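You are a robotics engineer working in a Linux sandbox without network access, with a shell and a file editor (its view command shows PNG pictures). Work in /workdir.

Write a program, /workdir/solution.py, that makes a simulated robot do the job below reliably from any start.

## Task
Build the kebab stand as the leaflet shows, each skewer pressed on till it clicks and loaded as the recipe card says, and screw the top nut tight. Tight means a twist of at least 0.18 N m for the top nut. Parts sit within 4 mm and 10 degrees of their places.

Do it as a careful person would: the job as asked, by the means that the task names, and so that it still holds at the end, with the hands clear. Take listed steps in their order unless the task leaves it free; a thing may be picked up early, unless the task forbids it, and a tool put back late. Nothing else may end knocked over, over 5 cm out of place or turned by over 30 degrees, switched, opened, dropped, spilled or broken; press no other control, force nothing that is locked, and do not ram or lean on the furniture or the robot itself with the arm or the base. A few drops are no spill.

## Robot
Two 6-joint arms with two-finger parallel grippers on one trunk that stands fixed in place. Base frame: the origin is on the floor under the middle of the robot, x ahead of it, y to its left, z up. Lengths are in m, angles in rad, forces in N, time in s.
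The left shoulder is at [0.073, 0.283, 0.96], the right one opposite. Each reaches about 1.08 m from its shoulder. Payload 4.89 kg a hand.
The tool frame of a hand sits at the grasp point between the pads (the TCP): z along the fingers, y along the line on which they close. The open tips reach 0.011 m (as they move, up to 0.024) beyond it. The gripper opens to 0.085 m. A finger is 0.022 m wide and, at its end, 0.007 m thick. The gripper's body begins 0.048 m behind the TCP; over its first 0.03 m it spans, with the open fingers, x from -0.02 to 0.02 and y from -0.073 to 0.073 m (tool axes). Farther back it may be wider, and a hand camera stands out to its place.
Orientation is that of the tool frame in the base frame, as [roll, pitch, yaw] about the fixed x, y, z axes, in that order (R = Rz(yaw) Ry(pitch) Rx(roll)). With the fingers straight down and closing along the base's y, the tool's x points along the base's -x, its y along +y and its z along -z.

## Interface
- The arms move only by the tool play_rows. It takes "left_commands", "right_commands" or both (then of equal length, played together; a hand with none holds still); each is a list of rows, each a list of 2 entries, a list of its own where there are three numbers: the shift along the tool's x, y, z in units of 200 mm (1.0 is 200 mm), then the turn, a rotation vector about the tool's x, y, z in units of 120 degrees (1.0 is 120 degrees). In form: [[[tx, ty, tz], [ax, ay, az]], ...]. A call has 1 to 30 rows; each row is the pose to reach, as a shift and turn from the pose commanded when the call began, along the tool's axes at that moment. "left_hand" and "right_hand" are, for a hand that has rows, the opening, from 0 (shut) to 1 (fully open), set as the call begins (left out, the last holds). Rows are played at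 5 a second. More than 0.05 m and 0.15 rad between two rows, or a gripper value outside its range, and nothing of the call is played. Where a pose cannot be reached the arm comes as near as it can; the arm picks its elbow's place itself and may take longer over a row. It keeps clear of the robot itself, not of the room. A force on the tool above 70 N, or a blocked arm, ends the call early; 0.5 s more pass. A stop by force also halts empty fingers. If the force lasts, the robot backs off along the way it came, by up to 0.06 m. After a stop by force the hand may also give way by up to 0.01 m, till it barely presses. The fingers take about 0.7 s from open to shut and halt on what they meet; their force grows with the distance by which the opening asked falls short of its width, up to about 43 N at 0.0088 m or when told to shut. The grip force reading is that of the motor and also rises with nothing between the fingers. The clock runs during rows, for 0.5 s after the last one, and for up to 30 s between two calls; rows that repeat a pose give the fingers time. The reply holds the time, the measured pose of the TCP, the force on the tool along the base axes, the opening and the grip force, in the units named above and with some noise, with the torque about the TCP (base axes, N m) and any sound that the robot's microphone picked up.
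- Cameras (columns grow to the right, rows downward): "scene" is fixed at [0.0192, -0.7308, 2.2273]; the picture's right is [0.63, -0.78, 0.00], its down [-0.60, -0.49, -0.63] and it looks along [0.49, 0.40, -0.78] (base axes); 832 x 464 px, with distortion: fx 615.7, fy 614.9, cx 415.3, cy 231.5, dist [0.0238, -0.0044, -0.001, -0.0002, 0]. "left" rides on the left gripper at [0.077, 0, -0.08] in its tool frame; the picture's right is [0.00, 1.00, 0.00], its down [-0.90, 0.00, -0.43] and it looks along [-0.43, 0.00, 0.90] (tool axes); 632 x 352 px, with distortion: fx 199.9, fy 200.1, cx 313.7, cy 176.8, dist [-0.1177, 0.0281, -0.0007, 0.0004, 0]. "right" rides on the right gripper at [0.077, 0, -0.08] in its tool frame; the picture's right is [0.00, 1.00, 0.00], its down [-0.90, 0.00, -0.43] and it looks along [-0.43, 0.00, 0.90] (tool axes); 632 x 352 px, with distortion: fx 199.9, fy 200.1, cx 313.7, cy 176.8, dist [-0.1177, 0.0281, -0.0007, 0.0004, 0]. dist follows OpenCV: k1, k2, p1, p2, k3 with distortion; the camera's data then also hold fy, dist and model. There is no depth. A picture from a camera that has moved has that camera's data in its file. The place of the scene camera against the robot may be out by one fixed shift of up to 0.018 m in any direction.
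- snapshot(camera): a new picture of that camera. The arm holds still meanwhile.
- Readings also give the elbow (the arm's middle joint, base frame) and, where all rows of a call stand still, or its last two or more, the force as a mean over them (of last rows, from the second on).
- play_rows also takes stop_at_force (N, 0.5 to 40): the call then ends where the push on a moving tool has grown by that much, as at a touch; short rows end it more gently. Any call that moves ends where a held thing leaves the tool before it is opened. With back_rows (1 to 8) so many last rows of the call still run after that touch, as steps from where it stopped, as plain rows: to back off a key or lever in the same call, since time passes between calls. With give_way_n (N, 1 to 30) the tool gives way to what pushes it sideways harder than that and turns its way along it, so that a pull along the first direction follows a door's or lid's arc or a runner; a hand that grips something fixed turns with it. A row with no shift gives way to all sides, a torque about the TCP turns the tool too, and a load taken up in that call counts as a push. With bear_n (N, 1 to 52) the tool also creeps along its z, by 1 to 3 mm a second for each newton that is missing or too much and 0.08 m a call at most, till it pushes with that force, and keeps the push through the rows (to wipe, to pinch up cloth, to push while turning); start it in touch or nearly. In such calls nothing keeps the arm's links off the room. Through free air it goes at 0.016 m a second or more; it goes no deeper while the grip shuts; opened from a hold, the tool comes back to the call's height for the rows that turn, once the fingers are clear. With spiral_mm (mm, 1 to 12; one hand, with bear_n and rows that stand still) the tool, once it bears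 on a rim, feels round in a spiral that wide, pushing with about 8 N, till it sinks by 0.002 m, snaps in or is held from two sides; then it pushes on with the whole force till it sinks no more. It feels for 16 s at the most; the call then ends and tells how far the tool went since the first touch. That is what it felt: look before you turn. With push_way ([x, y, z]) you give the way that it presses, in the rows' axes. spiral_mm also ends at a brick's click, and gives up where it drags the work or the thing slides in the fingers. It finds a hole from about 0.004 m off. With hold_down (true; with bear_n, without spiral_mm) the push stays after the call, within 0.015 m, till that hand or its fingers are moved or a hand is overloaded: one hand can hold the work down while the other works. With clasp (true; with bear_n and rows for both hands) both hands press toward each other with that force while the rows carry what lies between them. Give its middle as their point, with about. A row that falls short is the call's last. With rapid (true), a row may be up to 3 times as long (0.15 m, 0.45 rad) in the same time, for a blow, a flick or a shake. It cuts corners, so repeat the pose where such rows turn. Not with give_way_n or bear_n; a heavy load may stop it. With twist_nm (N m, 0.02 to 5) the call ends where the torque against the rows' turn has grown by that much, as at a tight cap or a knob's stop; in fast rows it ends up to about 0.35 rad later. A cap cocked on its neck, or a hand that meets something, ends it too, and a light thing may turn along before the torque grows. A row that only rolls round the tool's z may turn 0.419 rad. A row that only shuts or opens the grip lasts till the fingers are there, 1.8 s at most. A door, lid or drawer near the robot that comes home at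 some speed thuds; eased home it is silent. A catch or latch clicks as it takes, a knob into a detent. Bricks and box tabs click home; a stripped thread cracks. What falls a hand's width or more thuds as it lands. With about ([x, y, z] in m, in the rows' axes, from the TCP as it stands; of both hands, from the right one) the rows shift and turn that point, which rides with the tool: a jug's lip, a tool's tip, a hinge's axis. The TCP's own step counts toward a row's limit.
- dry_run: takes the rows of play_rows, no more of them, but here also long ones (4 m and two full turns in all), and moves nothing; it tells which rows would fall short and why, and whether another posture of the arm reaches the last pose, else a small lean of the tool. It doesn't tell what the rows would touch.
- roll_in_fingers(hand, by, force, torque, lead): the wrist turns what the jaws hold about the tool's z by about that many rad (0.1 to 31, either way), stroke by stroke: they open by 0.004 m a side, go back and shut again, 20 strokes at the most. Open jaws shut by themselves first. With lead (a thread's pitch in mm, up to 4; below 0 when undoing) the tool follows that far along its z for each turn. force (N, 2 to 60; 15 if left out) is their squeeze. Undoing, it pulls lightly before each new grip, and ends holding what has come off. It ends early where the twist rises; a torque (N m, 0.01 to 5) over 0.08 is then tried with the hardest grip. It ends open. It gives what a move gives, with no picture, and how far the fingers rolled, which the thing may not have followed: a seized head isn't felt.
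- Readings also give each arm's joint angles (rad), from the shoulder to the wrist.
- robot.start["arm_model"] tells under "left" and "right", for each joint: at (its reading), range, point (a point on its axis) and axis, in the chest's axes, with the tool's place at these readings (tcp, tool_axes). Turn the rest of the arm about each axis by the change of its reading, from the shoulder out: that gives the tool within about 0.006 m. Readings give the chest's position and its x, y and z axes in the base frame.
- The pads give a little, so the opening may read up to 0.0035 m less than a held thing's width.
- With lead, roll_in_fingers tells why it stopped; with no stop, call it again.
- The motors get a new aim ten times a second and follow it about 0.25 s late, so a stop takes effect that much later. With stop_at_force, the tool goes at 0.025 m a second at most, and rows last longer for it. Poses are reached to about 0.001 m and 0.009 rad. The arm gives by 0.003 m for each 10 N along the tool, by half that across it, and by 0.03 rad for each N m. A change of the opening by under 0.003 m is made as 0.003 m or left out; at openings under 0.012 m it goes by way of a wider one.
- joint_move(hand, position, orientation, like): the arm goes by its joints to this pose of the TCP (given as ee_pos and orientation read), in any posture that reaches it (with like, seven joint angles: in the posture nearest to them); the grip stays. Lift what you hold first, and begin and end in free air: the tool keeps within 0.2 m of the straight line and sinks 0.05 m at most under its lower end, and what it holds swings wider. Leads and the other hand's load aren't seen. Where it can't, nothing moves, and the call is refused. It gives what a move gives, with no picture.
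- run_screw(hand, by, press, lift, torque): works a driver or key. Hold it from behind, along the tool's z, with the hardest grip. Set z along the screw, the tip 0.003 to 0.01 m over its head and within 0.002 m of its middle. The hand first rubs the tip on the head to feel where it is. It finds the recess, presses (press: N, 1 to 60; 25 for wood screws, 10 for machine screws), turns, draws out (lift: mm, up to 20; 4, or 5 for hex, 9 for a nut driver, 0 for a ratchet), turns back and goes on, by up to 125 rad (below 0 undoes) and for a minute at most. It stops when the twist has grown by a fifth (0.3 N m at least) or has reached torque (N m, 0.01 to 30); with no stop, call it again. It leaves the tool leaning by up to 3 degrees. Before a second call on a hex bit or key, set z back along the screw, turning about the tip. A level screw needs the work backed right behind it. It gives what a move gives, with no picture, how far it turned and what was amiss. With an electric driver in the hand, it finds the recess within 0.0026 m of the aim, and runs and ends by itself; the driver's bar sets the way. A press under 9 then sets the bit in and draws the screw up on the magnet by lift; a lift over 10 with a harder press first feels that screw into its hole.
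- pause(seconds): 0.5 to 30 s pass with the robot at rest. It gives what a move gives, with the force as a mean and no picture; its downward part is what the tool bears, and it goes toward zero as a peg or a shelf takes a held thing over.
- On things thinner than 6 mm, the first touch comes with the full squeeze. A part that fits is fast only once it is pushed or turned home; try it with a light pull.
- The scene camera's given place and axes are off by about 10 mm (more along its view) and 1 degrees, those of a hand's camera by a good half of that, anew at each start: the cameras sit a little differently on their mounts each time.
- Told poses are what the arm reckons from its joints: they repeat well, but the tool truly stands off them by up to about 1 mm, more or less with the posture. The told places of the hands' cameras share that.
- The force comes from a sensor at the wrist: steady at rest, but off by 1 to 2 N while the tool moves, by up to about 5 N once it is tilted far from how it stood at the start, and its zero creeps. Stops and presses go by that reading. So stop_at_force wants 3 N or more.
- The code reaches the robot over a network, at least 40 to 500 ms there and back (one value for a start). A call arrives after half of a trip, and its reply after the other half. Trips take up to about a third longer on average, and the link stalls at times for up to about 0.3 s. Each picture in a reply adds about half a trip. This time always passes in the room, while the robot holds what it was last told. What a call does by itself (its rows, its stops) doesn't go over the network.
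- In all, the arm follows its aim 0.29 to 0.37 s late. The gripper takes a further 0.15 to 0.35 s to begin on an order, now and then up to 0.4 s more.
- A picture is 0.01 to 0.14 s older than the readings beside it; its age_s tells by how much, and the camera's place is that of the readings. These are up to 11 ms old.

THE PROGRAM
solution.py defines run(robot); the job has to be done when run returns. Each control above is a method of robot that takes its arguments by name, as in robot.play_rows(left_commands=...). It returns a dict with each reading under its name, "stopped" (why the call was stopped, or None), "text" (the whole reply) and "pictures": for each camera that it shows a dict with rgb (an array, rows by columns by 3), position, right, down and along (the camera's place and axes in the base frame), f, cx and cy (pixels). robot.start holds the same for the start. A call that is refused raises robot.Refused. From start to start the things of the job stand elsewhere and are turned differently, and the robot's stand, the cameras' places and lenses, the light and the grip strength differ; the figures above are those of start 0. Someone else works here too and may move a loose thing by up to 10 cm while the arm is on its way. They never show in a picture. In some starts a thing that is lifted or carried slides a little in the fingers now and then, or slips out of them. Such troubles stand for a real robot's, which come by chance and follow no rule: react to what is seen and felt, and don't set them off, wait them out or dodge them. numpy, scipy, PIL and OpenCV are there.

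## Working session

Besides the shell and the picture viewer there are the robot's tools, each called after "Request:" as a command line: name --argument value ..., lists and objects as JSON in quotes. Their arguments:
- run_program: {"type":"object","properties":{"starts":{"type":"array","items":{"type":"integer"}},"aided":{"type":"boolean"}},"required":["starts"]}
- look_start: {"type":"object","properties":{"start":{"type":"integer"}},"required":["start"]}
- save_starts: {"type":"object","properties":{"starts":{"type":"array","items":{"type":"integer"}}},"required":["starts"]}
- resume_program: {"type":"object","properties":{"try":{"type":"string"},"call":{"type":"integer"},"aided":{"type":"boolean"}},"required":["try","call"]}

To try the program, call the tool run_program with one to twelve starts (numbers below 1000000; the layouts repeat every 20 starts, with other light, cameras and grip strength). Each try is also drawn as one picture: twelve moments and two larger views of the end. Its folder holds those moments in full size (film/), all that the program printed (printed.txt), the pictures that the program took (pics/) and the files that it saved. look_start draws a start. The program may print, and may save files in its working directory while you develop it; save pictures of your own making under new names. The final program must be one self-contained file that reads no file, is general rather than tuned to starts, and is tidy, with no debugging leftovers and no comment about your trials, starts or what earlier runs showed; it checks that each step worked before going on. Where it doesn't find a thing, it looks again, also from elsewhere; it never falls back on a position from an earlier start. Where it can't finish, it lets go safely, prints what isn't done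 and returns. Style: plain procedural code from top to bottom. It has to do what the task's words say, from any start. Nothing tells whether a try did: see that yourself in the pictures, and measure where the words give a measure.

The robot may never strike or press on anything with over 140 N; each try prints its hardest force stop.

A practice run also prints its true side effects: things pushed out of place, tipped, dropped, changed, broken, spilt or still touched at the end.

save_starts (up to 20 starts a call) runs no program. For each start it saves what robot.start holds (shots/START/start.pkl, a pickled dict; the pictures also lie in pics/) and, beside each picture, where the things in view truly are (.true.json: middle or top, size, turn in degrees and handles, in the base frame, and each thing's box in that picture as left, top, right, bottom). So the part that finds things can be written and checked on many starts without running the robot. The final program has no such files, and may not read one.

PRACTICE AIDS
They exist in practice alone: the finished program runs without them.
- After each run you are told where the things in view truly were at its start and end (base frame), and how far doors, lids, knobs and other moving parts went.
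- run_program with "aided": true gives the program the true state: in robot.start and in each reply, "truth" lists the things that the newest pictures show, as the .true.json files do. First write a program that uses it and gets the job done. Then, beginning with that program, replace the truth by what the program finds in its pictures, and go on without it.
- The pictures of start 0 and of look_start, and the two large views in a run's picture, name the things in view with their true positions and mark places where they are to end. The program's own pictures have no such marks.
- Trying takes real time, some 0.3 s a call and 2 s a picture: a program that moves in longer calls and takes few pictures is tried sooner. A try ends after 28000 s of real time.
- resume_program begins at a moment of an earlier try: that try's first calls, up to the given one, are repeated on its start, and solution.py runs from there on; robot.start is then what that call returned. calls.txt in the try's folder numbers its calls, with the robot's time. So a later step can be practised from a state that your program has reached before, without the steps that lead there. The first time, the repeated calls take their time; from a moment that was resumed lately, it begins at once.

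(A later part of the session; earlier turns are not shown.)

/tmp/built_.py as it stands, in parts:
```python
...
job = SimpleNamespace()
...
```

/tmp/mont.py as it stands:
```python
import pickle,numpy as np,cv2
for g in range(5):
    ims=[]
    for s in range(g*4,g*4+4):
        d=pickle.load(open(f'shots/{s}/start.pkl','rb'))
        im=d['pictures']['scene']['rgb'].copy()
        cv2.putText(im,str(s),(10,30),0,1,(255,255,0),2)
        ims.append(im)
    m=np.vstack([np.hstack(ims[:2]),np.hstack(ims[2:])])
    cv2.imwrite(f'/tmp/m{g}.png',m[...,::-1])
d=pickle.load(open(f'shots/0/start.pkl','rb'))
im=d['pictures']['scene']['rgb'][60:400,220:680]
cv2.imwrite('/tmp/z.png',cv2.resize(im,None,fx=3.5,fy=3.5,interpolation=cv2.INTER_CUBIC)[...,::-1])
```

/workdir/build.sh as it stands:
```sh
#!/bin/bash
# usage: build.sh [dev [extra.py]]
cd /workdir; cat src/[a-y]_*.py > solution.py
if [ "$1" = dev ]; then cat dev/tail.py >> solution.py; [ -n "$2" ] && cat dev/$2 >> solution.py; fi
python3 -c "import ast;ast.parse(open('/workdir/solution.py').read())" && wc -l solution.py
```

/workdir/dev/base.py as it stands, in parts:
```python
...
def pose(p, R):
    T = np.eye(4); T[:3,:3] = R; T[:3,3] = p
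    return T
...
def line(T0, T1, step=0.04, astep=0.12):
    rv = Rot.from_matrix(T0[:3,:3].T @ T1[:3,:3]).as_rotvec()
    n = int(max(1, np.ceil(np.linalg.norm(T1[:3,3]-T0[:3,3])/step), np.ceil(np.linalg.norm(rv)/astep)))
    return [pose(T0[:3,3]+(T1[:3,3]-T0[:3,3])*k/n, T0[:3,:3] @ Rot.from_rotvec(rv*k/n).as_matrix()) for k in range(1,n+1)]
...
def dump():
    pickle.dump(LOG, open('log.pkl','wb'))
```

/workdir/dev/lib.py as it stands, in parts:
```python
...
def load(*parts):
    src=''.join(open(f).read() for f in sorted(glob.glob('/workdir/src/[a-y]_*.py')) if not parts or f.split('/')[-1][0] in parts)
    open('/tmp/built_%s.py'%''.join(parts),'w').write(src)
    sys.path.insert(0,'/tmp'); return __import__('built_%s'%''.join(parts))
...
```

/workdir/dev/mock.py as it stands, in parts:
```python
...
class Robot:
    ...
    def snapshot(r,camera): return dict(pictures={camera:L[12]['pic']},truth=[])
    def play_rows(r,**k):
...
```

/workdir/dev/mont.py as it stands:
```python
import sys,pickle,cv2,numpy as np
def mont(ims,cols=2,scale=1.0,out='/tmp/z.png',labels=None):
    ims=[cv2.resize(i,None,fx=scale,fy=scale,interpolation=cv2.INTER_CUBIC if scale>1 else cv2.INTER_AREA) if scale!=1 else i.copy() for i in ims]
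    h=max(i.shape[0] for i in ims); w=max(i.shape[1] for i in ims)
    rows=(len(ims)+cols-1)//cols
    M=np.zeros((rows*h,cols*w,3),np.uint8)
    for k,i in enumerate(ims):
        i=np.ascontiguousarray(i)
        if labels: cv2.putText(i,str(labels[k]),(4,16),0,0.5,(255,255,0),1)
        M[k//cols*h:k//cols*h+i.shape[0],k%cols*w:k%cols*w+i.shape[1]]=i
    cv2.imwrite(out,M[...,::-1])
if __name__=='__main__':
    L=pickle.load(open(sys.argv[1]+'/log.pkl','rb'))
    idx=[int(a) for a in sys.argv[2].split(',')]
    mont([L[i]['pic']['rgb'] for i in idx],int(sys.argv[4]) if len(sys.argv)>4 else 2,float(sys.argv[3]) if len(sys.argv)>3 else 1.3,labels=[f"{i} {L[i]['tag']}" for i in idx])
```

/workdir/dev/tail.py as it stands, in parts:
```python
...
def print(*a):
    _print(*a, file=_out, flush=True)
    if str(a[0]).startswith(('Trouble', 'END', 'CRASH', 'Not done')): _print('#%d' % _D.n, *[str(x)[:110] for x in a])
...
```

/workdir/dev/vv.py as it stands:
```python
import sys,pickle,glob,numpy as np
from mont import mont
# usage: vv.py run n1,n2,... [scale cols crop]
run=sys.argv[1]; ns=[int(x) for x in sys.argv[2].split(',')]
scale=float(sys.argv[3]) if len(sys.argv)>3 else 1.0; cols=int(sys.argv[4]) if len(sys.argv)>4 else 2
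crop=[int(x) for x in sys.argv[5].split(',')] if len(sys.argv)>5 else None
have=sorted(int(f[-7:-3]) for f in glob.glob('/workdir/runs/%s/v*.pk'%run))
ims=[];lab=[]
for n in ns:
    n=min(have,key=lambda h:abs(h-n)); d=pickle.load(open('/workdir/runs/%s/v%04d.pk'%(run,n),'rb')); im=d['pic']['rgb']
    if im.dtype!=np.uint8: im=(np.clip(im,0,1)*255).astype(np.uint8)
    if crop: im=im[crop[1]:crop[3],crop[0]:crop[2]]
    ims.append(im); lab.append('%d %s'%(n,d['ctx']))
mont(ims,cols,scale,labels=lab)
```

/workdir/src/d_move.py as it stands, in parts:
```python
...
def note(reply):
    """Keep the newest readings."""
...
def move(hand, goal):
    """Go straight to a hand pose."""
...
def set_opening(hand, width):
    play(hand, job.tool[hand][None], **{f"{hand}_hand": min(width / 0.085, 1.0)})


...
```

Request:
resume_program --try "014_start10" --call 297 --aided true

```text
start 10: the program ran to its end; ended at 695 s after 24 calls; force stops 0; side effects: kebab tomato1 is still touched; picture: runs/015_start10/film.png
truly, at the start (base frame, m): kebab stand middle [0.79, -0.05, 0.826], turned -90.0 degrees; corn wheel middle [0.669, 0.131, 0.761], turned 28.0 degrees; onion round middle [0.929, 0.049, 0.748], turned 144.0 degrees; courgette round middle [0.969, 0.274, 0.749], turned -19.0 degrees; tomato chunk middle [0.883, 0.496, 0.751], turned 77.0 degrees; courgette round middle [0.868, 0.345, 0.757], turned -114.0 degrees; tomato chunk middle [0.82, 0.183, 0.759], turned 13.0 degrees; corn wheel middle [0.634, 0.029, 0.753], turned 21.0 degrees; onion round middle [0.742, 0.28, 0.756], turned 89.0 degrees; onion round middle [0.693, 0.398, 0.753], turned 10.0 degrees; courgette round middle [0.801, 0.111, 0.755], turned 19.0 degrees;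 tomato chunk middle [0.804, 0.433, 0.751], turned -27.0 degrees; corn wheel middle [0.664, 0.253, 0.761], turned -164.0 degrees; three-armed holder middle [0.852, -0.359, 0.749], turned -25.0 degrees; butter cup middle [0.779, -0.531, 0.751], turned -178.0 degrees; upright skewer middle [0.692, -0.215, 0.811], turned -85.0 degrees
truly, at the end (base frame, m): kebab stand middle [0.789, -0.05, 0.826], turned -89.0 degrees; corn wheel middle [0.669, 0.131, 0.761], turned 28.0 degrees; onion round middle [0.762, 0.024, 0.803], turned 145.0 degrees; courgette round middle [0.84, -0.019, 0.795], turned -19.0 degrees; tomato chunk middle [0.883, 0.496, 0.751], turned 78.0 degrees; courgette round middle [0.764, -0.066, 0.778], turned -116.0 degrees; tomato chunk middle [0.82, 0.183, 0.759], turned 13.0 degrees; corn wheel middle [0.634, 0.029, 0.753], turned 21.0 degrees; onion round middle [0.84, -0.019, 0.777], turned 94.0 degrees; onion round middle [0.693, 0.398, 0.753], turned 10.0 degrees; courgette round middle [0.801, 0.111, 0.755], turned 19.0 degrees; tomato chunk middle [0.804, 0.433, 0.751], turned -27.0 degrees; corn wheel middle [0.763, 0.024, 0.781], turned -162.0 degrees; three-armed holder middle [0.852, -0.359, 0.749], turned -25.0 degrees; butter cup middle [0.779, -0.531, 0.751], turned -178.0 degrees; upright skewer middle [0.763, -0.066, 0.816], turned -84.0 degrees
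[0.8827, 0.4956, 0.7684] [0.0, 0.4, 0.7] 0.0436 1.7 stopped in row 1 (left hand): the held thing left the tool; the commanded pose is now the measured one None
clock: 660.8
left_ee_pos: [0.8827, 0.4956, 0.7684]
left_orientation: [3.14, 0.002, -1.922]
left_wrist_force: [0.0, 0.4, 0.7]
left_mean force: [-0.07, 0.36, 1.03]
left_ft_torque: [-0.05, -0.01, -0.01]
left_gripper_width: 0.0436
left_gripper_force: 1.7
left_joint angles: [-0.253, 1.023, 0.0, 0.998, 2.021, 1.574, 0.967]
left_elbow: [0.4128, 0.504, 1.1811]
right_ee_pos: [0.501, -0.5001, 1.0497]
right_orientation: [3.142, -0.003, 3.141]
right_wrist_force: [-0.1, -0.2, 0.0]
right_mean force: [-0.11, -0.26, 0.17]
right_ft_torque: [0.0, 0.01, -0.02]
right_gripper_width: 0.0852
right_gripper_force: 0.1
right_joint angles: [-0.482, -0.126, 0.0, 1.927, 1.799, 1.573, -0.482]
right_elbow: [0.016, -0.3891
p t662.2 [0.8826, 0.4958, 0.7687] [0.1, 0.6, 1.4] 0.038 2.8 None None
p t663.6 [0.8826, 0.4958, 0.7687] [0.0, 0.2, 1.1] 0.038 2.6 None None
p t665.0 [0.8826, 0.4958, 0.7687] [-0.1, 0.4, 1.2] 0.038 3.0 None None
p t666.4 [0.8826, 0.4958, 0.7687] [0.0, 0.6, 1.3] 0.038 3.2 None None
p t667.8 [0.8826, 0.4958, 0.7687] [-0.1, 0.5, 1.2] 0.038 2.9 None None
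open t669.4 [0.8826, 0.4958, 0.7687] [-0.2, 0.4, 1.0] 0.0536 0.0 None None
p t670.8 [0.8826, 0.4958, 0.7687] [0.0, 0.3, 0.9] 0.0536 0.0 None None
close t672.3 [0.8827, 0.4958, 0.7689] [-0.2, 0.4, 1.4] 0.038 3.3 None None
p t673.7 [0.8826, 0.4958, 0.7689] [0.0, 0.2, 1.4] 0.038 3.0 None None
p t675.1 [0.8826, 0.4958, 0.7689] [0.0, 0.4, 1.0] 0.038 3.5 None None
p t676.7 [0.8826, 0.4958, 0.7689] [0.1, 0.4, 1.4] 0.038 3.6 None None
open t678.5 [0.8826, 0.4958, 0.7689] [0.1, 0.3, 0.9] 0.0536 0.0 None None
p t679.9 [0.8826, 0.4958, 0.7689] [0.0, 0.3, 0.7] 0.0536 0.0 None None
close t681.5 [0.8827, 0.4958, 0.7691] [-0.1, 0.4, 1.6] 0.038 2.9 None None
p t682.9 [0.8827, 0.4958, 0.7691] [0.0, 0.5, 1.6] 0.038 3.3 None None
p t684.2 [0.8827, 0.4958, 0.7691] [-0.1, 0.3, 1.6] 0.038 3.6 None None
p t685.6 [0.8827, 0.4958, 0.7691] [0.0, 0.4, 1.6] 0.038 3.5 None None
open t687.2 [0.883, 0.4957, 0.7681] [0.1, 0.3, 0.6] 0.0536 0.1 None None
p t688.6 [0.8829, 0.4957, 0.7682] [0.0, 0.4, 0.7] 0.0536 0.0 None None
close t690.2 [0.883, 0.4957, 0.7684] [0.1, 0.4, 1.1] 0.038 3.2 None None
p t691.6 [0.883, 0.4957, 0.7684] [0.0, 0.7, 1.6] 0.038 3.3 None None
p t693.0 [0.883, 0.4957, 0.7684] [0.1, 0.5, 1.6] 0.038 3.4 None None
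p t694.4 [0.883, 0.4957, 0.7684] [-0.1, 0.6, 1.2] 0.038 2.7 None None
```

```bash
cd /workdir && ./build.sh dev >/dev/null; grep -E "TAKE (corn|cup)" -A9 runs/014_start4/log.txt | grep -E "TAKE|hand=0.5|held|measure corn|measure cup" | cut -c1-150 | head -50; grep -E "TAKE (corn|cup)" -A9 runs/014_start0/log.txt runs/014_start10/log.txt | grep -E "TAKE|hand=0.5" | cut -c1-170; cd dev; python3 vv.py 014_start4 145,149,255,310 2.2 2 160,100,470,352
```

```text
#139 real 247 TAKE corn [0.705 0.491 0.74 ] left tilt 0 yaw -150 -> -150 stand rel 0.820 cost 0.7
  #145 measure corn q1.00 moved [0.5 0.  0. ] 0.0 err [-0.4 -0.5  0. ] tilt 0
  #148 t294 l hand=0.529 [0.706  0.4909 0.7678] F [-0.3, 0.2, 0.5] Tz 0.0 w 0.0475 6.3  
  #149 measure corn q0.96 moved [ 0.6 -0.1  0. ] 0.0 err [ 0.2 -0.6  0. ] tilt 0
  #150 t296 l  [0.7055 0.4906 0.8231] F [0.2, -0.2, -0.6] Tz -0.01 w 0.0454 0.2 STOP  the held thing left the tool; the com 
#193 real 353 TAKE corn [0.705 0.491 0.74 ] left tilt 0 yaw -150 -> -150 stand rel 0.820 cost 0.7
  #199 measure corn q1.00 moved [ 0.8 -0.1  0. ] 0.0 err [-0.4  0.5  0. ] tilt 0
  #202 t424 l hand=0.529 [0.705  0.4909 0.7677] F [0.3, 0.0, 0.3] Tz 0.01 w 0.0475 6.7  
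  #203 measure corn q1.00 moved [0.2 0.2 0. ] 0.0 err [-0.2 -0.3  0. ] tilt 0
  #204 t426 l  [0.7048 0.4905 0.8231] F [0.0, -0.2, -0.5] Tz -0.02 w 0.0454 0.0 STOP  the held thing left the tool; the com 
#245 real 465 TAKE corn [0.705 0.491 0.74 ] left tilt 0 yaw -150 -> -150 stand rel 0.820 cost 0.7
  #251 measure corn q1.00 moved [ 1.  -0.1  0. ] 0.0 err [0.  0.4 0. ] tilt 0
  #254 t546 l hand=0.529 [0.7064 0.4903 0.7682] F [0.2, -0.1, 0.4] Tz 0.01 w 0.0472 6.2  
  #255 measure corn q0.97 moved [ 0.7 -0.5  0. ] 0.0 err [ 0.7 -0.   0. ] tilt 0
  #256 t548 l  [0.7059 0.4902 0.8231] F [0.4, 0.1, -0.7] Tz -0.03 w 0.0454 0.0 STOP  the held thing left the tool; the com 
#299 real 582 TAKE corn [0.705 0.49  0.74 ] left tilt 0 yaw -150 -> -150 stand rel 0.820 cost 0.7
  #305 measure corn q1.00 moved [ 0.9 -0.1  0. ] 0.0 err [0. 0. 0.] tilt 0
  #308 t674 l hand=0.529 [0.7066 0.4896 0.7682] F [-0.6, -0.2, 0.0] Tz -0.02 w 0.0472 4.9  
  #309 measure corn q0.98 moved [ 0.6 -0.6  0. ] 0.0 err [ 0.6 -0.6  0. ] tilt 0
  #311 held corn in take: err [0.1 0.8 0.8] tilt 0
  #314 held corn in thread: err [0.4 0.1 0.6] tilt 0
#475 real 986 TAKE corn [0.599 0.353 0.748] left tilt 0 yaw -40 -> -40 stand rel 0.821 cost 0.9
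  #480 measure corn q1.00 moved [0.5 0.5 0. ] 0.0 err [-0.6  1.1  0. ] tilt 0
  #483 t1025 l hand=0.529 [0.5989 0.3534 0.776 ] F [0.1, -0.3, 0.2] Tz 0.0 w 0.0475 6.7  
  #484 measure corn q0.96 moved [-0.1  0.1  0. ] 0.0 err [-0.6  1.2  0. ] tilt 0
  #486 held corn in take: err [-0.5  1.3  0.2] tilt 0
  #489 held corn in thread: err [-0.9  1.2 -0.3] tilt 0
#519 real 1074 TAKE corn [0.569 0.02  0.74 ] left tilt 0 yaw 110 -> 110 stand rel 0.829 cost 0.7
  #525 measure corn q0.92 moved [0.3 0.1 0. ] 0.0 err [-0.7  0.2  0. ] tilt 0
  #528 t1112 l hand=0.529 [0.5695 0.0203 0.7677] F [-0.7, 0.0, 0.2] Tz 0.01 w 0.0475 8.4  
  #529 measure corn q0.89 moved [-0.2 -0.9  0. ] 0.0 err [-0.9 -0.7  0. ] tilt 0
  #531 held corn in take: err [-0.7 -0.2  0.5] tilt 1
  #534 held corn in thread: err [-0.9 -0.4  0. ] tilt 1
#644 real 1341 TAKE cup [ 0.868 -0.357  0.74 ] right tilt 0 yaw 140 -> 140 stand rel 0.878 cost 0.4
  #648 measure cup q0.70 moved [-1.1 -0.4  0. ] 0.0 err [-1.5 -0.8  0. ] tilt 0
  #651 t1362 r hand=0.565 [ 0.8666 -0.3582  0.7673] F [-0.2, -0.1, -1.3] Tz 0.01 w 0.0529 17.4  
  #652 measure cup q0.83 moved [-0.2 -0.4  0. ] 0.0 err [-0.7 -0.3  0. ] tilt 0
  #654 held cup in take: err [-0.8  0.1 -0.3] tilt 0
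  #657 held cup in thread: err [-0.6  0.8 -0. ] tilt 0
runs/014_start0/log.txt:#207 real 444 TAKE corn [0.804 0.181 0.748] right tilt -15 yaw 180 -> 160 stand rel 0.810 cost 1.3
runs/014_start0/log.txt-#253 real 540 TAKE_STOCK 
runs/014_start0/log.txt:#253 real 549 TAKE corn [0.695 0.452 0.74 ] left tilt -20 yaw -150 -> -190 stand rel 0.810 cost 1.3
runs/014_start0/log.txt-  #259 t602 l hand=0.529 [0.6907 0.4499 0.77  ] F [-1.2, 1.1, 0.7] Tz -0.09 w 0.0476 7.0  
runs/014_start0/log.txt:#563 real 1318 TAKE corn [0.836 0.268 0.748] right tilt -32 yaw -130 -> -110 stand rel 0.812 cost 2.0
runs/014_start0/log.txt-  #571 t1332 r hand=0.529 [0.831  0.2624 0.7783] F [1.8, -0.6, 0.1] Tz 0.16 w 0.0476 10.1  
runs/014_start0/log.txt:#658 real 1532 TAKE corn [0.728 0.234 0.748] left tilt 0 yaw 0 -> 0 [0.72 0.06] rel 0.740 cost -0.0
runs/014_start0/log.txt-  #666 t1556 l hand=0.529 [0.7238 0.2342 0.7734] F [-1.8, 1.5, 2.0] Tz 0.03 w 0.0473 7.2  
runs/014_start0/log.txt:#675 real 1567 TAKE corn [0.716 0.06  0.74 ] right tilt 0 yaw 80 -> 80 stand rel 0.829 cost 0.7
runs/014_start0/log.txt-  #682 t1591 r hand=0.529 [0.718  0.0603 0.7679] F [-0.5, -0.3, 0.0] Tz 0.01 w 0.0479 10.1  
runs/014_start0/log.txt:#737 real 1717 TAKE cup [ 0.944 -0.453  0.74 ] right tilt 0 yaw 120 -> 120 stand rel 0.878 cost 0.1
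runs/014_start0/log.txt-  #744 t1725 r hand=0.565 [ 0.9427 -0.4527  0.7668] F [0.0, -0.6, -0.3] Tz 0.01 w 0.052 16.1  
runs/014_start10/log.txt:#134 real 263 TAKE corn [0.664 0.253 0.748] left tilt 0 yaw 100 -> 100 stand rel 0.820 cost 0.7
runs/014_start10/log.txt-  #141 t311 l hand=0.529 [0.6647 0.252  0.776 ] F [-0.1, 0.0, 0.4] Tz 0.01 w 0.0476 9.9  
```

View /tmp/z.png

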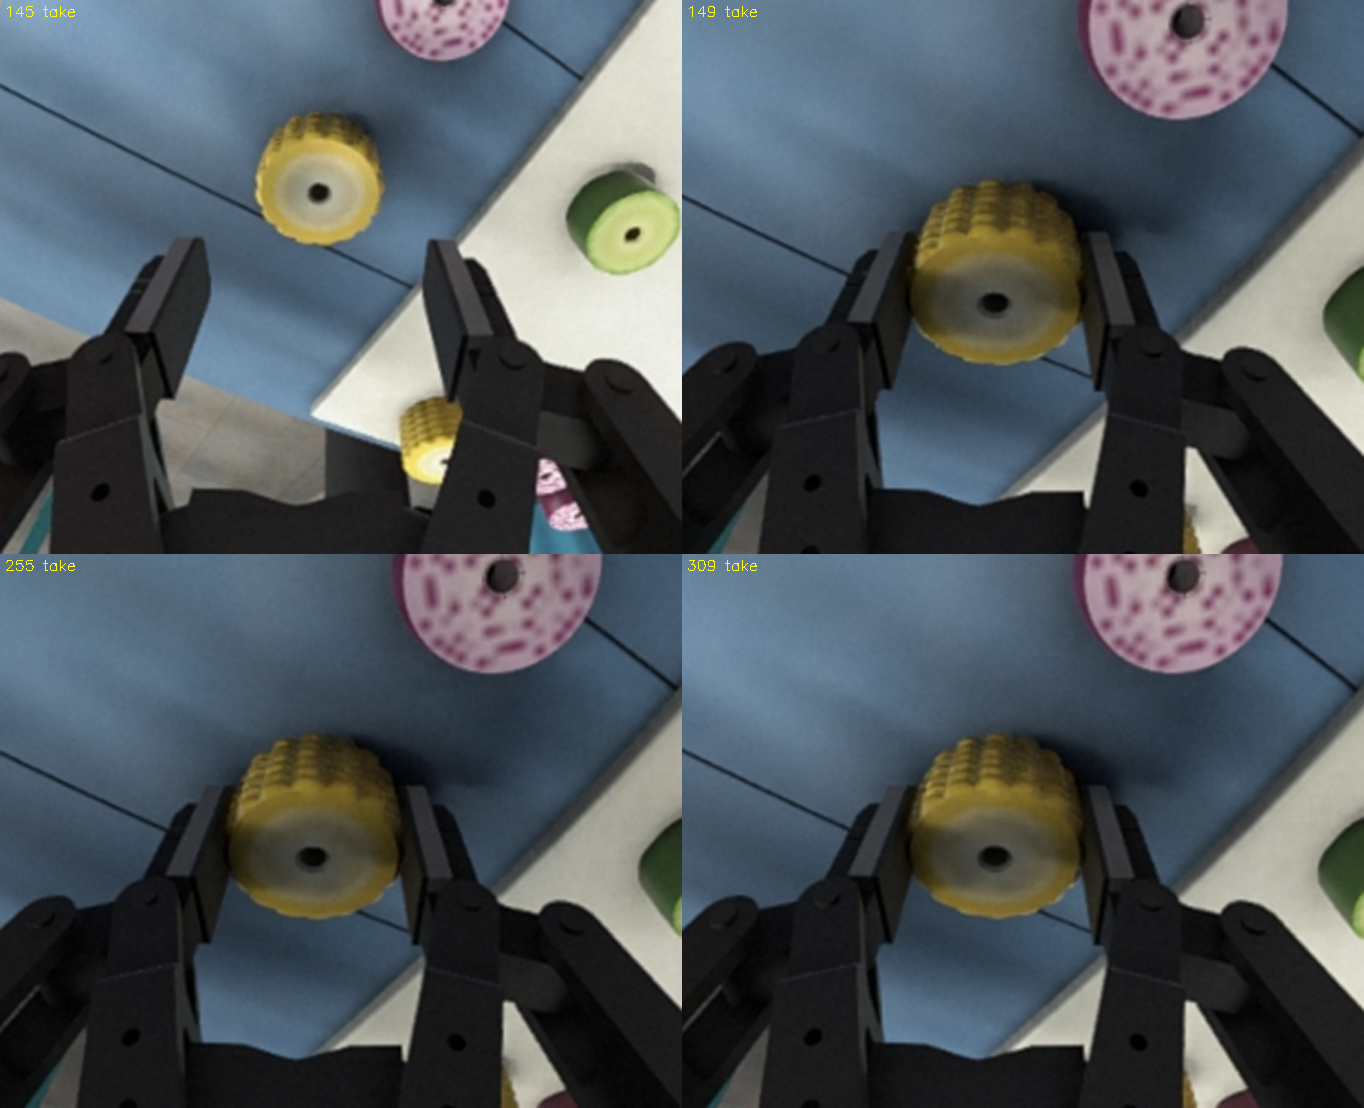

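```bash
cd /workdir && cat > solution.py <<'EOF'
import numpy as np
def run(robot):
    rng=np.random.default_rng(0)
    still=[[[0,0,0],[0,0,0]]]
    out=open('log.txt','w')
    def s(r): return '%.1f/%.1f%s'%(r['left_gripper_width']*1000,r['left_gripper_force'],'!' if r['stopped'] else '')
    def sh(v,n=1,**k): return robot.play_rows(left_commands=[[list(np.array(v)/0.2*(i+1)/n),[0,0,0]] for i in range(n)],**k)
    r=robot.pause(seconds=0.5)
    for k in range(60):
        off=rng.uniform(-0.002,0.002); ask=[0.038,0.037,0.036][k//20]; frm=[0.054,0.044][k%2]
        r=sh([0,off,0],left_hand=frm/0.085); t0=r['clock']
        r=robot.play_rows(left_commands=still,left_hand=ask/0.085); line=[s(r)]; t1=r['clock']-t0
        for j in range(2): r=robot.play_rows(left_commands=still); line.append(s(r))
        print(k,'from',frm,'ask',ask,'off %.1f'%(off*1000),'dt %.1f'%t1,' '.join(line),'Fz',r['left_wrist_force'][2],file=out,flush=True)
        robot.play_rows(left_commands=still,left_hand=0.054/0.085)
EOF
```

```text
(no output)
```

Request:
resume_program --try "014_start10" --call 297

```text
start 10: the program ran to its end; ended at 1080 s after 301 calls; force stops 0; side effects: kebab tomato1 broken; picture: runs/016_start10/film.png
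truly, at the start (base frame, m): kebab stand middle [0.79, -0.05, 0.826], turned -90.0 degrees; corn wheel middle [0.669, 0.131, 0.761], turned 28.0 degrees; onion round middle [0.929, 0.049, 0.748], turned 144.0 degrees; courgette round middle [0.969, 0.274, 0.749], turned -19.0 degrees; tomato chunk middle [0.883, 0.496, 0.751], turned 77.0 degrees; courgette round middle [0.868, 0.345, 0.757], turned -114.0 degrees; tomato chunk middle [0.82, 0.183, 0.759], turned 13.0 degrees; corn wheel middle [0.634, 0.029, 0.753], turned 21.0 degrees; onion round middle [0.742, 0.28, 0.756], turned 89.0 degrees; onion round middle [0.693, 0.398, 0.753], turned 10.0 degrees; courgette round middle [0.801, 0.111, 0.755], turned 19.0 degrees; tomato chunk middle [0.804, 0.433, 0.751], turned -27.0 degrees; corn wheel middle [0.664, 0.253, 0.761], turned -164.0 degrees; three-armed holder middle [0.852, -0.359, 0.749], turned -25.0 degrees; butter cup middle [0.779, -0.531, 0.751], turned -178.0 degrees; upright skewer middle [0.692, -0.215, 0.811], turned -85.0 degrees
truly, at the end (base frame, m): kebab stand middle [0.789, -0.05, 0.826], turned -89.0 degrees; corn wheel middle [0.669, 0.131, 0.761], turned 28.0 degrees; onion round middle [0.762, 0.024, 0.803], turned 145.0 degrees; courgette round middle [0.84, -0.019, 0.795], turned -19.0 degrees; tomato chunk middle [0.881, 0.497, 0.751], turned 81.0 degrees; courgette round middle [0.764, -0.066, 0.778], turned -116.0 degrees; tomato chunk middle [0.82, 0.183, 0.759], turned 13.0 degrees; corn wheel middle [0.634, 0.029, 0.753], turned 21.0 degrees; onion round middle [0.84, -0.019, 0.777], turned 94.0 degrees; courgette round middle [0.801, 0.111, 0.755], turned 19.0 degrees; tomato chunk middle [0.804, 0.433, 0.751],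 turned -27.0 degrees; corn wheel middle [0.763, 0.024, 0.781], turned -162.0 degrees; three-armed holder middle [0.852, -0.359, 0.749], turned -25.0 degrees; butter cup middle [0.779, -0.531, 0.751], turned -178.0 degrees; upright skewer middle [0.763, -0.066, 0.816], turned -84.0 degrees; upright skewer middle [0.841, -0.02, 0.816], turned -105.0 degrees
```

```bash
cd /workdir && cat runs/016_start10/log.txt
```

```text
0 from 0.054 ask 0.038 off 0.5 dt 2.3 38.0/0.0! 38.0/0.1 38.0/0.1 Fz 0.5
1 from 0.044 ask 0.038 off -0.9 dt 1.4 38.0/0.1 38.0/0.2 38.0/0.0 Fz 0.4
2 from 0.054 ask 0.038 off -1.8 dt 1.6 38.0/0.1 38.0/0.0 38.0/0.0 Fz 0.5
3 from 0.044 ask 0.038 off -1.9 dt 1.5 38.0/0.1 38.0/0.0 38.0/0.1 Fz 0.1
4 from 0.054 ask 0.038 off 1.3 dt 1.6 38.0/0.1 38.0/0.0 38.0/0.2 Fz -0.1
5 from 0.044 ask 0.038 off 1.7 dt 1.6 38.0/0.0 38.0/0.1 38.0/0.0 Fz 0.2
6 from 0.054 ask 0.038 off 0.4 dt 1.4 38.0/0.0 38.0/0.0 38.0/0.1 Fz 0.1
7 from 0.044 ask 0.038 off 0.9 dt 1.6 38.0/0.1 38.0/0.0 38.0/0.0 Fz 0.4
8 from 0.054 ask 0.038 off 0.2 dt 1.5 38.0/0.0 38.0/0.0 38.0/0.0 Fz 0.2
9 from 0.044 ask 0.038 off 1.7 dt 1.5 38.0/0.1 38.0/0.1 38.0/0.1 Fz 0.5
10 from 0.054 ask 0.038 off 1.3 dt 1.6 38.0/0.1 38.0/0.0 38.0/0.0 Fz 0.3
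11 from 0.044 ask 0.038 off -2.0 dt 1.4 38.0/0.0 38.0/0.1 38.0/0.0 Fz 0.2
12 from 0.054 ask 0.038 off 1.4 dt 1.5 38.0/0.0 38.0/0.0 38.0/0.1 Fz -0.1
13 from 0.044 ask 0.038 off -1.9 dt 1.6 38.0/0.0 38.0/0.1 38.0/0.1 Fz 0.2
14 from 0.054 ask 0.038 off 0.9 dt 1.6 38.0/0.1 38.0/0.1 38.0/0.2 Fz 0.1
15 from 0.044 ask 0.038 off -1.3 dt 1.5 38.0/0.1 38.0/0.1 38.0/0.1 Fz 0.1
16 from 0.054 ask 0.038 off 1.5 dt 1.6 38.0/0.0 38.0/0.0 38.0/0.1 Fz 0.1
17 from 0.044 ask 0.038 off 0.2 dt 1.5 38.0/0.0 38.0/0.1 38.0/0.0 Fz 0.2
18 from 0.054 ask 0.038 off -0.8 dt 1.6 38.4/0.1 38.4/0.1 38.4/0.1 Fz 0.2
19 from 0.044 ask 0.038 off -0.3 dt 1.5 38.4/0.1 38.4/0.2 38.4/0.1 Fz 0.0
20 from 0.054 ask 0.037 off -1.9 dt 1.6 37.2/0.0 37.2/0.0 37.2/0.0 Fz 0.5
21 from 0.044 ask 0.037 off -1.5 dt 1.5 37.2/0.1 37.2/0.0 37.2/0.1 Fz 0.2
22 from 0.054 ask 0.037 off 0.7 dt 1.7 37.2/0.0 37.2/0.1 37.2/0.0 Fz 0.1
23 from 0.044 ask 0.037 off 0.6 dt 1.5 37.2/0.0 37.2/0.1 37.2/0.0 Fz 0.0
24 from 0.054 ask 0.037 off 0.5 dt 1.6 37.2/0.2 37.2/0.1 37.2/0.0 Fz 0.1
25 from 0.044 ask 0.037 off -0.5 dt 1.4 37.2/0.0 37.2/0.0 37.2/0.0 Fz 0.2
26 from 0.054 ask 0.037 off 2.0 dt 1.7 37.2/0.2 37.2/0.1 37.2/0.0 Fz 0.1
27 from 0.044 ask 0.037 off 1.9 dt 1.6 37.2/0.0 37.2/0.0 37.2/0.0 Fz 0.0
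28 from 0.054 ask 0.037 off 0.7 dt 1.6 37.2/0.1 37.2/0.0 37.2/0.1 Fz -0.1
29 from 0.044 ask 0.037 off 0.6 dt 1.6 37.2/0.1 37.2/0.1 37.2/0.2 Fz -0.1
30 from 0.054 ask 0.037 off 0.8 dt 1.5 37.2/0.1 37.2/0.0 37.2/0.0 Fz 0.1
31 from 0.044 ask 0.037 off -0.4 dt 1.6 37.2/0.0 37.2/0.0 37.2/0.1 Fz 0.1
32 from 0.054 ask 0.037 off -1.5 dt 1.6 37.2/0.1 37.2/0.0 37.2/0.1 Fz 0.1
33 from 0.044 ask 0.037 off 0.9 dt 1.6 37.2/0.1 37.2/0.0 37.2/0.1 Fz 0.4
34 from 0.054 ask 0.037 off 0.1 dt 1.6 37.2/0.1 37.2/0.1 37.2/0.1 Fz 0.4
35 from 0.044 ask 0.037 off -0.8 dt 1.4 37.2/0.1 37.2/0.1 37.2/0.0 Fz 0.3
36 from 0.054 ask 0.037 off -0.1 dt 1.5 37.2/0.0 37.2/0.0 37.2/0.1 Fz 0.4
37 from 0.044 ask 0.037 off 1.6 dt 1.6 37.2/0.1 37.2/0.1 37.2/0.1 Fz 0.3
38 from 0.054 ask 0.037 off 1.7 dt 1.6 37.2/0.1 37.2/0.0 37.2/0.0 Fz 0.0
39 from 0.044 ask 0.037 off -0.6 dt 1.5 37.2/0.0 37.2/0.0 37.2/0.0 Fz 0.0
40 from 0.054 ask 0.036 off 0.3 dt 1.6 36.4/0.1 36.4/0.0 36.4/0.1 Fz 0.0
41 from 0.044 ask 0.036 off -0.7 dt 1.6 36.4/0.0 36.4/0.1 36.4/0.0 Fz 0.0
42 from 0.054 ask 0.036 off 0.4 dt 1.6 36.4/0.1 36.4/0.1 36.4/0.2 Fz 0.0
43 from 0.044 ask 0.036 off -0.6 dt 1.5 36.4/0.1 36.4/0.0 36.4/0.1 Fz 0.0
44 from 0.054 ask 0.036 off -0.4 dt 1.6 36.4/0.1 36.4/0.1 36.4/0.1 Fz 0.1
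45 from 0.044 ask 0.036 off 1.6 dt 1.5 36.4/0.0 36.4/0.1 36.4/0.2 Fz 0.0
46 from 0.054 ask 0.036 off -1.1 dt 1.6 36.4/0.1 36.4/0.0 36.4/0.1 Fz 0.0
47 from 0.044 ask 0.036 off 0.5 dt 1.4 36.4/0.0 36.4/0.1 36.4/0.1 Fz -0.1
48 from 0.054 ask 0.036 off -1.7 dt 1.5 36.4/0.0 36.4/0.1 36.4/0.2 Fz 0.0
49 from 0.044 ask 0.036 off 1.3 dt 1.5 36.4/0.1 36.4/0.1 36.4/0.1 Fz -0.1
50 from 0.054 ask 0.036 off 1.1 dt 1.6 36.4/0.1 36.4/0.0 36.4/0.1 Fz 0.1
51 from 0.044 ask 0.036 off -1.0 dt 1.5 36.4/0.1 36.4/0.0 36.4/0.0 Fz 0.0
52 from 0.054 ask 0.036 off 1.5 dt 1.8 36.4/0.1 36.4/0.0 36.4/0.0 Fz -0.2
53 from 0.044 ask 0.036 off -1.8 dt 1.5 36.4/0.1 36.4/0.1 36.4/0.0 Fz 0.2
54 from 0.054 ask 0.036 off -0.7 dt 1.8 36.4/0.0 36.4/0.0 36.4/0.0 Fz 0.0
55 from 0.044 ask 0.036 off -1.4 dt 1.6 36.4/0.1 36.4/0.1 36.4/0.0 Fz 0.1
56 from 0.054 ask 0.036 off -0.2 dt 1.6 36.4/0.1 36.4/0.1 36.4/0.1 Fz 0.1
57 from 0.044 ask 0.036 off 1.2 dt 1.4 36.4/0.2 36.4/0.0 36.4/0.0 Fz 0.1
58 from 0.054 ask 0.036 off -1.1 dt 1.5 36.4/0.1 36.4/0.1 36.4/0.0 Fz 0.5
59 from 0.044 ask 0.036 off -1.8 dt 1.5 36.4/0.1 36.4/0.1 36.4/0.0 Fz 0.1
```

```bash
cd /workdir && cat > solution.py <<'EOF'
import numpy as np
def run(robot):
    still=[[[0,0,0],[0,0,0]]]
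    out=open('log.txt','w')
    def s(r): return '%.1f/%.1f%s'%(r['left_gripper_width']*1000,r['left_gripper_force'],'!' if r['stopped'] else '')
    def sh(v,n=1,**k): return robot.play_rows(left_commands=[[list(np.array(v)/0.2*(i+1)/n),[0,0,0]] for i in range(n)],**k)
    r=sh([0,0,-0.04],4)
    def order(w):
        nonlocal r
        t0=r['clock']; r=robot.play_rows(left_commands=still,left_hand=w/0.085); return '%.1f:%s'%(r['clock']-t0,s(r))
    for k in range(4): print('air',order(0.037),order(0.054),file=out,flush=True)
    r=sh([0,0,0.04],8)
    rng=np.random.default_rng(0); at=0
    for k in range(40):
        a=order(0.037); r=robot.play_rows(left_commands=still); b=s(r)
        print(k,'close',a,b,'Fz',r['left_wrist_force'][2],'open',order(0.054),file=out,flush=True)
        if r['left_gripper_force']>5: break
        if k>5:
            to=rng.uniform(-0.0015,0.0015); r=sh([0,to-at,0]); at=to
EOF
```

```text
(no output)
```

Request:
resume_program --try "014_start10" --call 297

```text
start 10: the program ran to its end; ended at 893 s after 164 calls; force stops 0; side effects: none; picture: runs/017_start10/film.png
truly, at the start (base frame, m): kebab stand middle [0.79, -0.05, 0.826], turned -90.0 degrees; corn wheel middle [0.669, 0.131, 0.761], turned 28.0 degrees; onion round middle [0.929, 0.049, 0.748], turned 144.0 degrees; courgette round middle [0.969, 0.274, 0.749], turned -19.0 degrees; tomato chunk middle [0.883, 0.496, 0.751], turned 77.0 degrees; courgette round middle [0.868, 0.345, 0.757], turned -114.0 degrees; tomato chunk middle [0.82, 0.183, 0.759], turned 13.0 degrees; corn wheel middle [0.634, 0.029, 0.753], turned 21.0 degrees; onion round middle [0.742, 0.28, 0.756], turned 89.0 degrees; onion round middle [0.693, 0.398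, 0.753], turned 10.0 degrees; courgette round middle [0.801, 0.111, 0.755], turned 19.0 degrees; tomato chunk middle [0.804, 0.433, 0.751], turned -27.0 degrees; corn wheel middle [0.664, 0.253, 0.761], turned -164.0 degrees; three-armed holder middle [0.852, -0.359, 0.749], turned -25.0 degrees; butter cup middle [0.779, -0.531, 0.751], turned -178.0 degrees; upright skewer middle [0.692, -0.215, 0.811], turned -85.0 degrees
truly, at the end (base frame, m): kebab stand middle [0.789, -0.05, 0.826], turned -89.0 degrees; corn wheel middle [0.669, 0.131, 0.761], turned 28.0 degrees; onion round middle [0.762, 0.024, 0.803], turned 145.0 degrees; courgette round middle [0.84, -0.019, 0.795], turned -19.0 degrees; tomato chunk middle [0.884, 0.494, 0.751], turned 81.0 degrees; courgette round middle [0.764, -0.066, 0.778], turned -116.0 degrees; tomato chunk middle [0.82, 0.183, 0.759], turned 13.0 degrees; corn wheel middle [0.634, 0.029, 0.753], turned 21.0 degrees; onion round middle [0.84, -0.019, 0.777], turned 94.0 degrees; courgette round middle [0.801, 0.111, 0.755], turned 19.0 degrees; tomato chunk middle [0.804, 0.433, 0.751], turned -27.0 degrees; corn wheel middle [0.763, 0.024, 0.781], turned -162.0 degrees; three-armed holder middle [0.852, -0.359, 0.749], turned -25.0 degrees; butter cup middle [0.779, -0.531, 0.751], turned -178.0 degrees; upright skewer middle [0.763, -0.066, 0.816], turned -84.0 degrees; upright skewer middle [0.841, -0.02, 0.816], turned -105.0 degrees
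```

```bash
cd /workdir && cat runs/017_start10/log.txt
```

```text
air 1.7:37.2/0.2 1.6:54.4/0.0
air 1.5:37.2/0.1 1.6:54.4/0.1
air 1.6:37.2/0.0 1.5:54.4/0.0
air 1.6:37.2/0.1 1.6:54.4/0.2
0 close 2.6:46.8/0.0! 38.0/2.3 Fz 0.5 open 1.6:54.0/0.0
1 close 1.6:38.0/2.3 38.0/3.2 Fz 0.9 open 1.6:54.0/0.0
2 close 1.5:38.0/2.9 38.0/2.9 Fz 1.0 open 1.6:53.6/0.0
3 close 1.5:38.0/2.7 38.0/3.4 Fz 0.9 open 1.6:53.6/0.1
4 close 1.5:38.0/3.1 38.0/3.2 Fz 1.1 open 1.6:53.6/0.1
5 close 1.5:38.0/2.7 38.0/3.6 Fz 0.4 open 1.6:53.6/0.1
6 close 1.6:38.0/3.4 38.0/2.8 Fz 1.3 open 1.5:53.6/0.0
7 close 1.5:38.0/3.0 38.0/2.9 Fz 0.8 open 1.6:54.8/0.1
8 close 1.5:37.6/3.0 37.6/2.9 Fz 0.9 open 1.6:54.4/0.1
9 close 1.6:37.6/3.4 37.6/3.0 Fz 0.5 open 1.6:54.4/0.1
10 close 1.7:37.2/3.7 37.2/4.3 Fz 1.3 open 1.8:54.0/0.0
11 close 1.6:38.0/2.1 38.0/2.3 Fz 0.7 open 1.6:53.6/0.1
12 close 1.6:37.6/2.8 37.6/2.7 Fz 0.7 open 1.6:54.4/0.0
13 close 1.6:37.6/3.1 37.6/2.7 Fz 0.7 open 1.5:54.4/0.1
14 close 1.8:37.2/4.2 37.2/4.5 Fz 1.0 open 1.6:54.0/0.0
15 close 1.6:37.6/2.5 38.0/2.4 Fz 0.5 open 1.5:53.6/0.0
16 close 1.6:37.6/2.8 37.6/3.2 Fz 0.4 open 1.6:54.4/0.0
17 close 1.7:37.2/4.4 37.2/4.4 Fz 0.3 open 1.8:54.0/0.1
18 close 1.5:37.6/2.3 38.0/2.0 Fz 0.8 open 1.8:53.6/0.1
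19 close 1.5:37.6/2.0 37.6/3.3 Fz 0.6 open 1.6:54.4/0.1
20 close 1.7:37.2/4.3 37.2/4.9 Fz 0.8 open 1.6:54.0/0.1
21 close 1.6:38.0/1.9 38.0/2.3 Fz 0.7 open 1.6:53.6/0.0
22 close 1.6:37.6/2.5 37.6/3.3 Fz 0.3 open 1.5:54.4/0.0
23 close 1.9:37.2/4.3 37.2/4.0 Fz 0.9 open 1.5:54.0/0.1
24 close 1.6:38.0/1.9 38.0/2.4 Fz 0.5 open 1.6:53.6/0.0
25 close 1.6:37.6/2.6 37.6/2.5 Fz 0.6 open 1.8:54.4/0.0
26 close 1.7:37.2/3.6 37.2/4.2 Fz 0.5 open 1.6:54.0/0.1
27 close 1.6:38.0/2.2 38.0/2.1 Fz 0.9 open 1.6:53.6/0.1
28 close 1.6:37.6/2.4 37.6/2.8 Fz 0.6 open 1.6:54.4/0.0
29 close 1.7:37.2/3.4 37.2/3.7 Fz 0.6 open 1.6:54.0/0.0
30 close 2.0:38.0/2.7 38.0/2.4 Fz 0.5 open 1.5:53.6/0.1
31 close 1.6:37.6/2.9 37.6/2.7 Fz 0.8 open 1.6:54.4/0.1
32 close 1.8:37.2/4.0 37.2/4.0 Fz 0.5 open 1.5:54.0/0.1
33 close 1.8:38.0/2.9 38.0/2.4 Fz 0.5 open 1.5:53.6/0.0
34 close 1.5:37.6/2.2 37.6/2.7 Fz 0.5 open 1.5:54.4/0.0
35 close 1.8:37.2/4.3 37.2/3.7 Fz 0.6 open 1.6:54.0/0.0
36 close 1.8:38.0/2.0 38.0/2.4 Fz 0.5 open 1.5:53.6/0.0
37 close 1.6:37.6/2.5 37.6/2.9 Fz 0.5 open 1.5:54.4/0.0
38 close 1.5:37.2/4.2 37.2/4.5 Fz 0.4 open 1.5:54.0/0.0
39 close 1.6:38.0/2.2 38.0/2.0 Fz 0.5 open 1.5:53.6/0.0
```

```bash
cd /workdir && ./build.sh >/dev/null && cat >> solution.py <<'EOF'
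import pickle
def run(robot):
    job.robot, job.tool, job.pose, job.width, job.held = robot, {}, {}, {}, None
    note(robot.start); home=job.pose['left'].copy()
    still=[[[0,0,0],[0,0,0]]]
    ims=[]
    def s(r): return 't%.1f %.1f/%.1f%s'%(r['clock'],r['left_gripper_width']*1000,r['left_gripper_force'],'!' if r['stopped'] else '')
    def film(w):
        r=robot.play_rows(left_commands=[[[0.0005,0,0],[0,0,0]]],left_hand=w/0.085); print('order',s(r))
        for k in range(7): ims.append(robot.snapshot(camera='left')['pictures']['left']['rgb'])
        r=robot.play_rows(left_commands=still); print('after',s(r)); note(r)
    def goto(p):
        move('left',job.pose['left']+[0,0,0.05,0,0]); move('left',p+[0,0,0.05,0,0]); move('left',p); move('left',p)
    goto(np.array([0.804,0.433,*home[2:]])); film(0.037); set_opening('left',0.054)
    goto(home); film(0.037); set_opening('left',0.054)
    goto(np.array([0.804,0.433,*home[2:]])); film(0.037); set_opening('left',0.054)
    goto(home); film(0.037); set_opening('left',0.054)
    pickle.dump(ims,open('ims.pk','wb'))
EOF
```

```text
(no output)
```

Request:
resume_program --try "014_start10" --call 297

```text
start 10: the program ran to its end; ended at 726 s after 56 calls; force stops 0; side effects: kebab tomato3 broken; picture: runs/018_start10/film.png
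truly, at the start (base frame, m): kebab stand middle [0.79, -0.05, 0.826], turned -90.0 degrees; corn wheel middle [0.669, 0.131, 0.761], turned 28.0 degrees; onion round middle [0.929, 0.049, 0.748], turned 144.0 degrees; courgette round middle [0.969, 0.274, 0.749], turned -19.0 degrees; tomato chunk middle [0.883, 0.496, 0.751], turned 77.0 degrees; courgette round middle [0.868, 0.345, 0.757], turned -114.0 degrees; tomato chunk middle [0.82, 0.183, 0.759], turned 13.0 degrees; corn wheel middle [0.634, 0.029, 0.753], turned 21.0 degrees; onion round middle [0.742, 0.28, 0.756], turned 89.0 degrees; onion round middle [0.693, 0.398, 0.753], turned 10.0 degrees; courgette round middle [0.801, 0.111, 0.755], turned 19.0 degrees; tomato chunk middle [0.804, 0.433, 0.751], turned -27.0 degrees; corn wheel middle [0.664, 0.253, 0.761], turned -164.0 degrees; three-armed holder middle [0.852, -0.359, 0.749], turned -25.0 degrees; butter cup middle [0.779, -0.531, 0.751], turned -178.0 degrees; upright skewer middle [0.692, -0.215, 0.811], turned -85.0 degrees
truly, at the end (base frame, m): kebab stand middle [0.789, -0.05, 0.826], turned -89.0 degrees; corn wheel middle [0.669, 0.131, 0.761], turned 28.0 degrees; onion round middle [0.762, 0.024, 0.803], turned 145.0 degrees; courgette round middle [0.84, -0.019, 0.795], turned -19.0 degrees; tomato chunk middle [0.883, 0.496, 0.751], turned 78.0 degrees; courgette round middle [0.764, -0.066, 0.778], turned -116.0 degrees; tomato chunk middle [0.82, 0.183, 0.759], turned 13.0 degrees; corn wheel middle [0.634, 0.029, 0.753], turned 21.0 degrees; onion round middle [0.84, -0.019, 0.777], turned 94.0 degrees; courgette round middle [0.801, 0.111, 0.755], turned 19.0 degrees; tomato chunk middle [0.804, 0.433, 0.751],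 turned -27.0 degrees; corn wheel middle [0.763, 0.024, 0.781], turned -162.0 degrees; three-armed holder middle [0.852, -0.359, 0.749], turned -25.0 degrees; butter cup middle [0.779, -0.531, 0.751], turned -178.0 degrees; upright skewer middle [0.763, -0.066, 0.816], turned -84.0 degrees; upright skewer middle [0.841, -0.02, 0.816], turned -105.0 degrees
order t669.1 46.8/0.4!
after t674.3 36.8/0.0
order t685.5 38.0/3.7
after t690.7 38.0/3.1
order t702.2 36.8/0.0
after t707.5 36.8/0.1
order t718.7 38.0/3.7
after t723.8 38.0/3.2
```

```bash
cd /workdir/dev && head -14 ../runs/018_start10/calls.txt | tail -3; sed -n '298,315p' ../runs/018_start10/calls.txt | tr '\n' ';'; python3 - <<'EOF'
import pickle
from mont import mont
ims=pickle.load(open('/workdir/runs/018_start10/ims.pk','rb'))
mont([i[175:275,235:395] for i in ims],7,1.3)
EOF
```

```text
12 31.8 s play_rows
13 32.2 s snapshot
14 36.4 s play_rows
298 660.6 s play_rows;299 662.9 s play_rows;300 664.9 s play_rows;301 666.7 s play_rows;302 669.1 s play_rows;303 669.5 s snapshot;304 670.0 s snapshot;305 670.6 s snapshot;306 671.2 s snapshot;307 671.8 s snapshot;308 672.4 s snapshot;309 672.9 s snapshot;310 674.3 s play_rows;311 675.8 s play_rows;312 677.8 s play_rows;313 680.2 s play_rows;314 682.1 s play_rows;315 683.9 s play_rows;
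```

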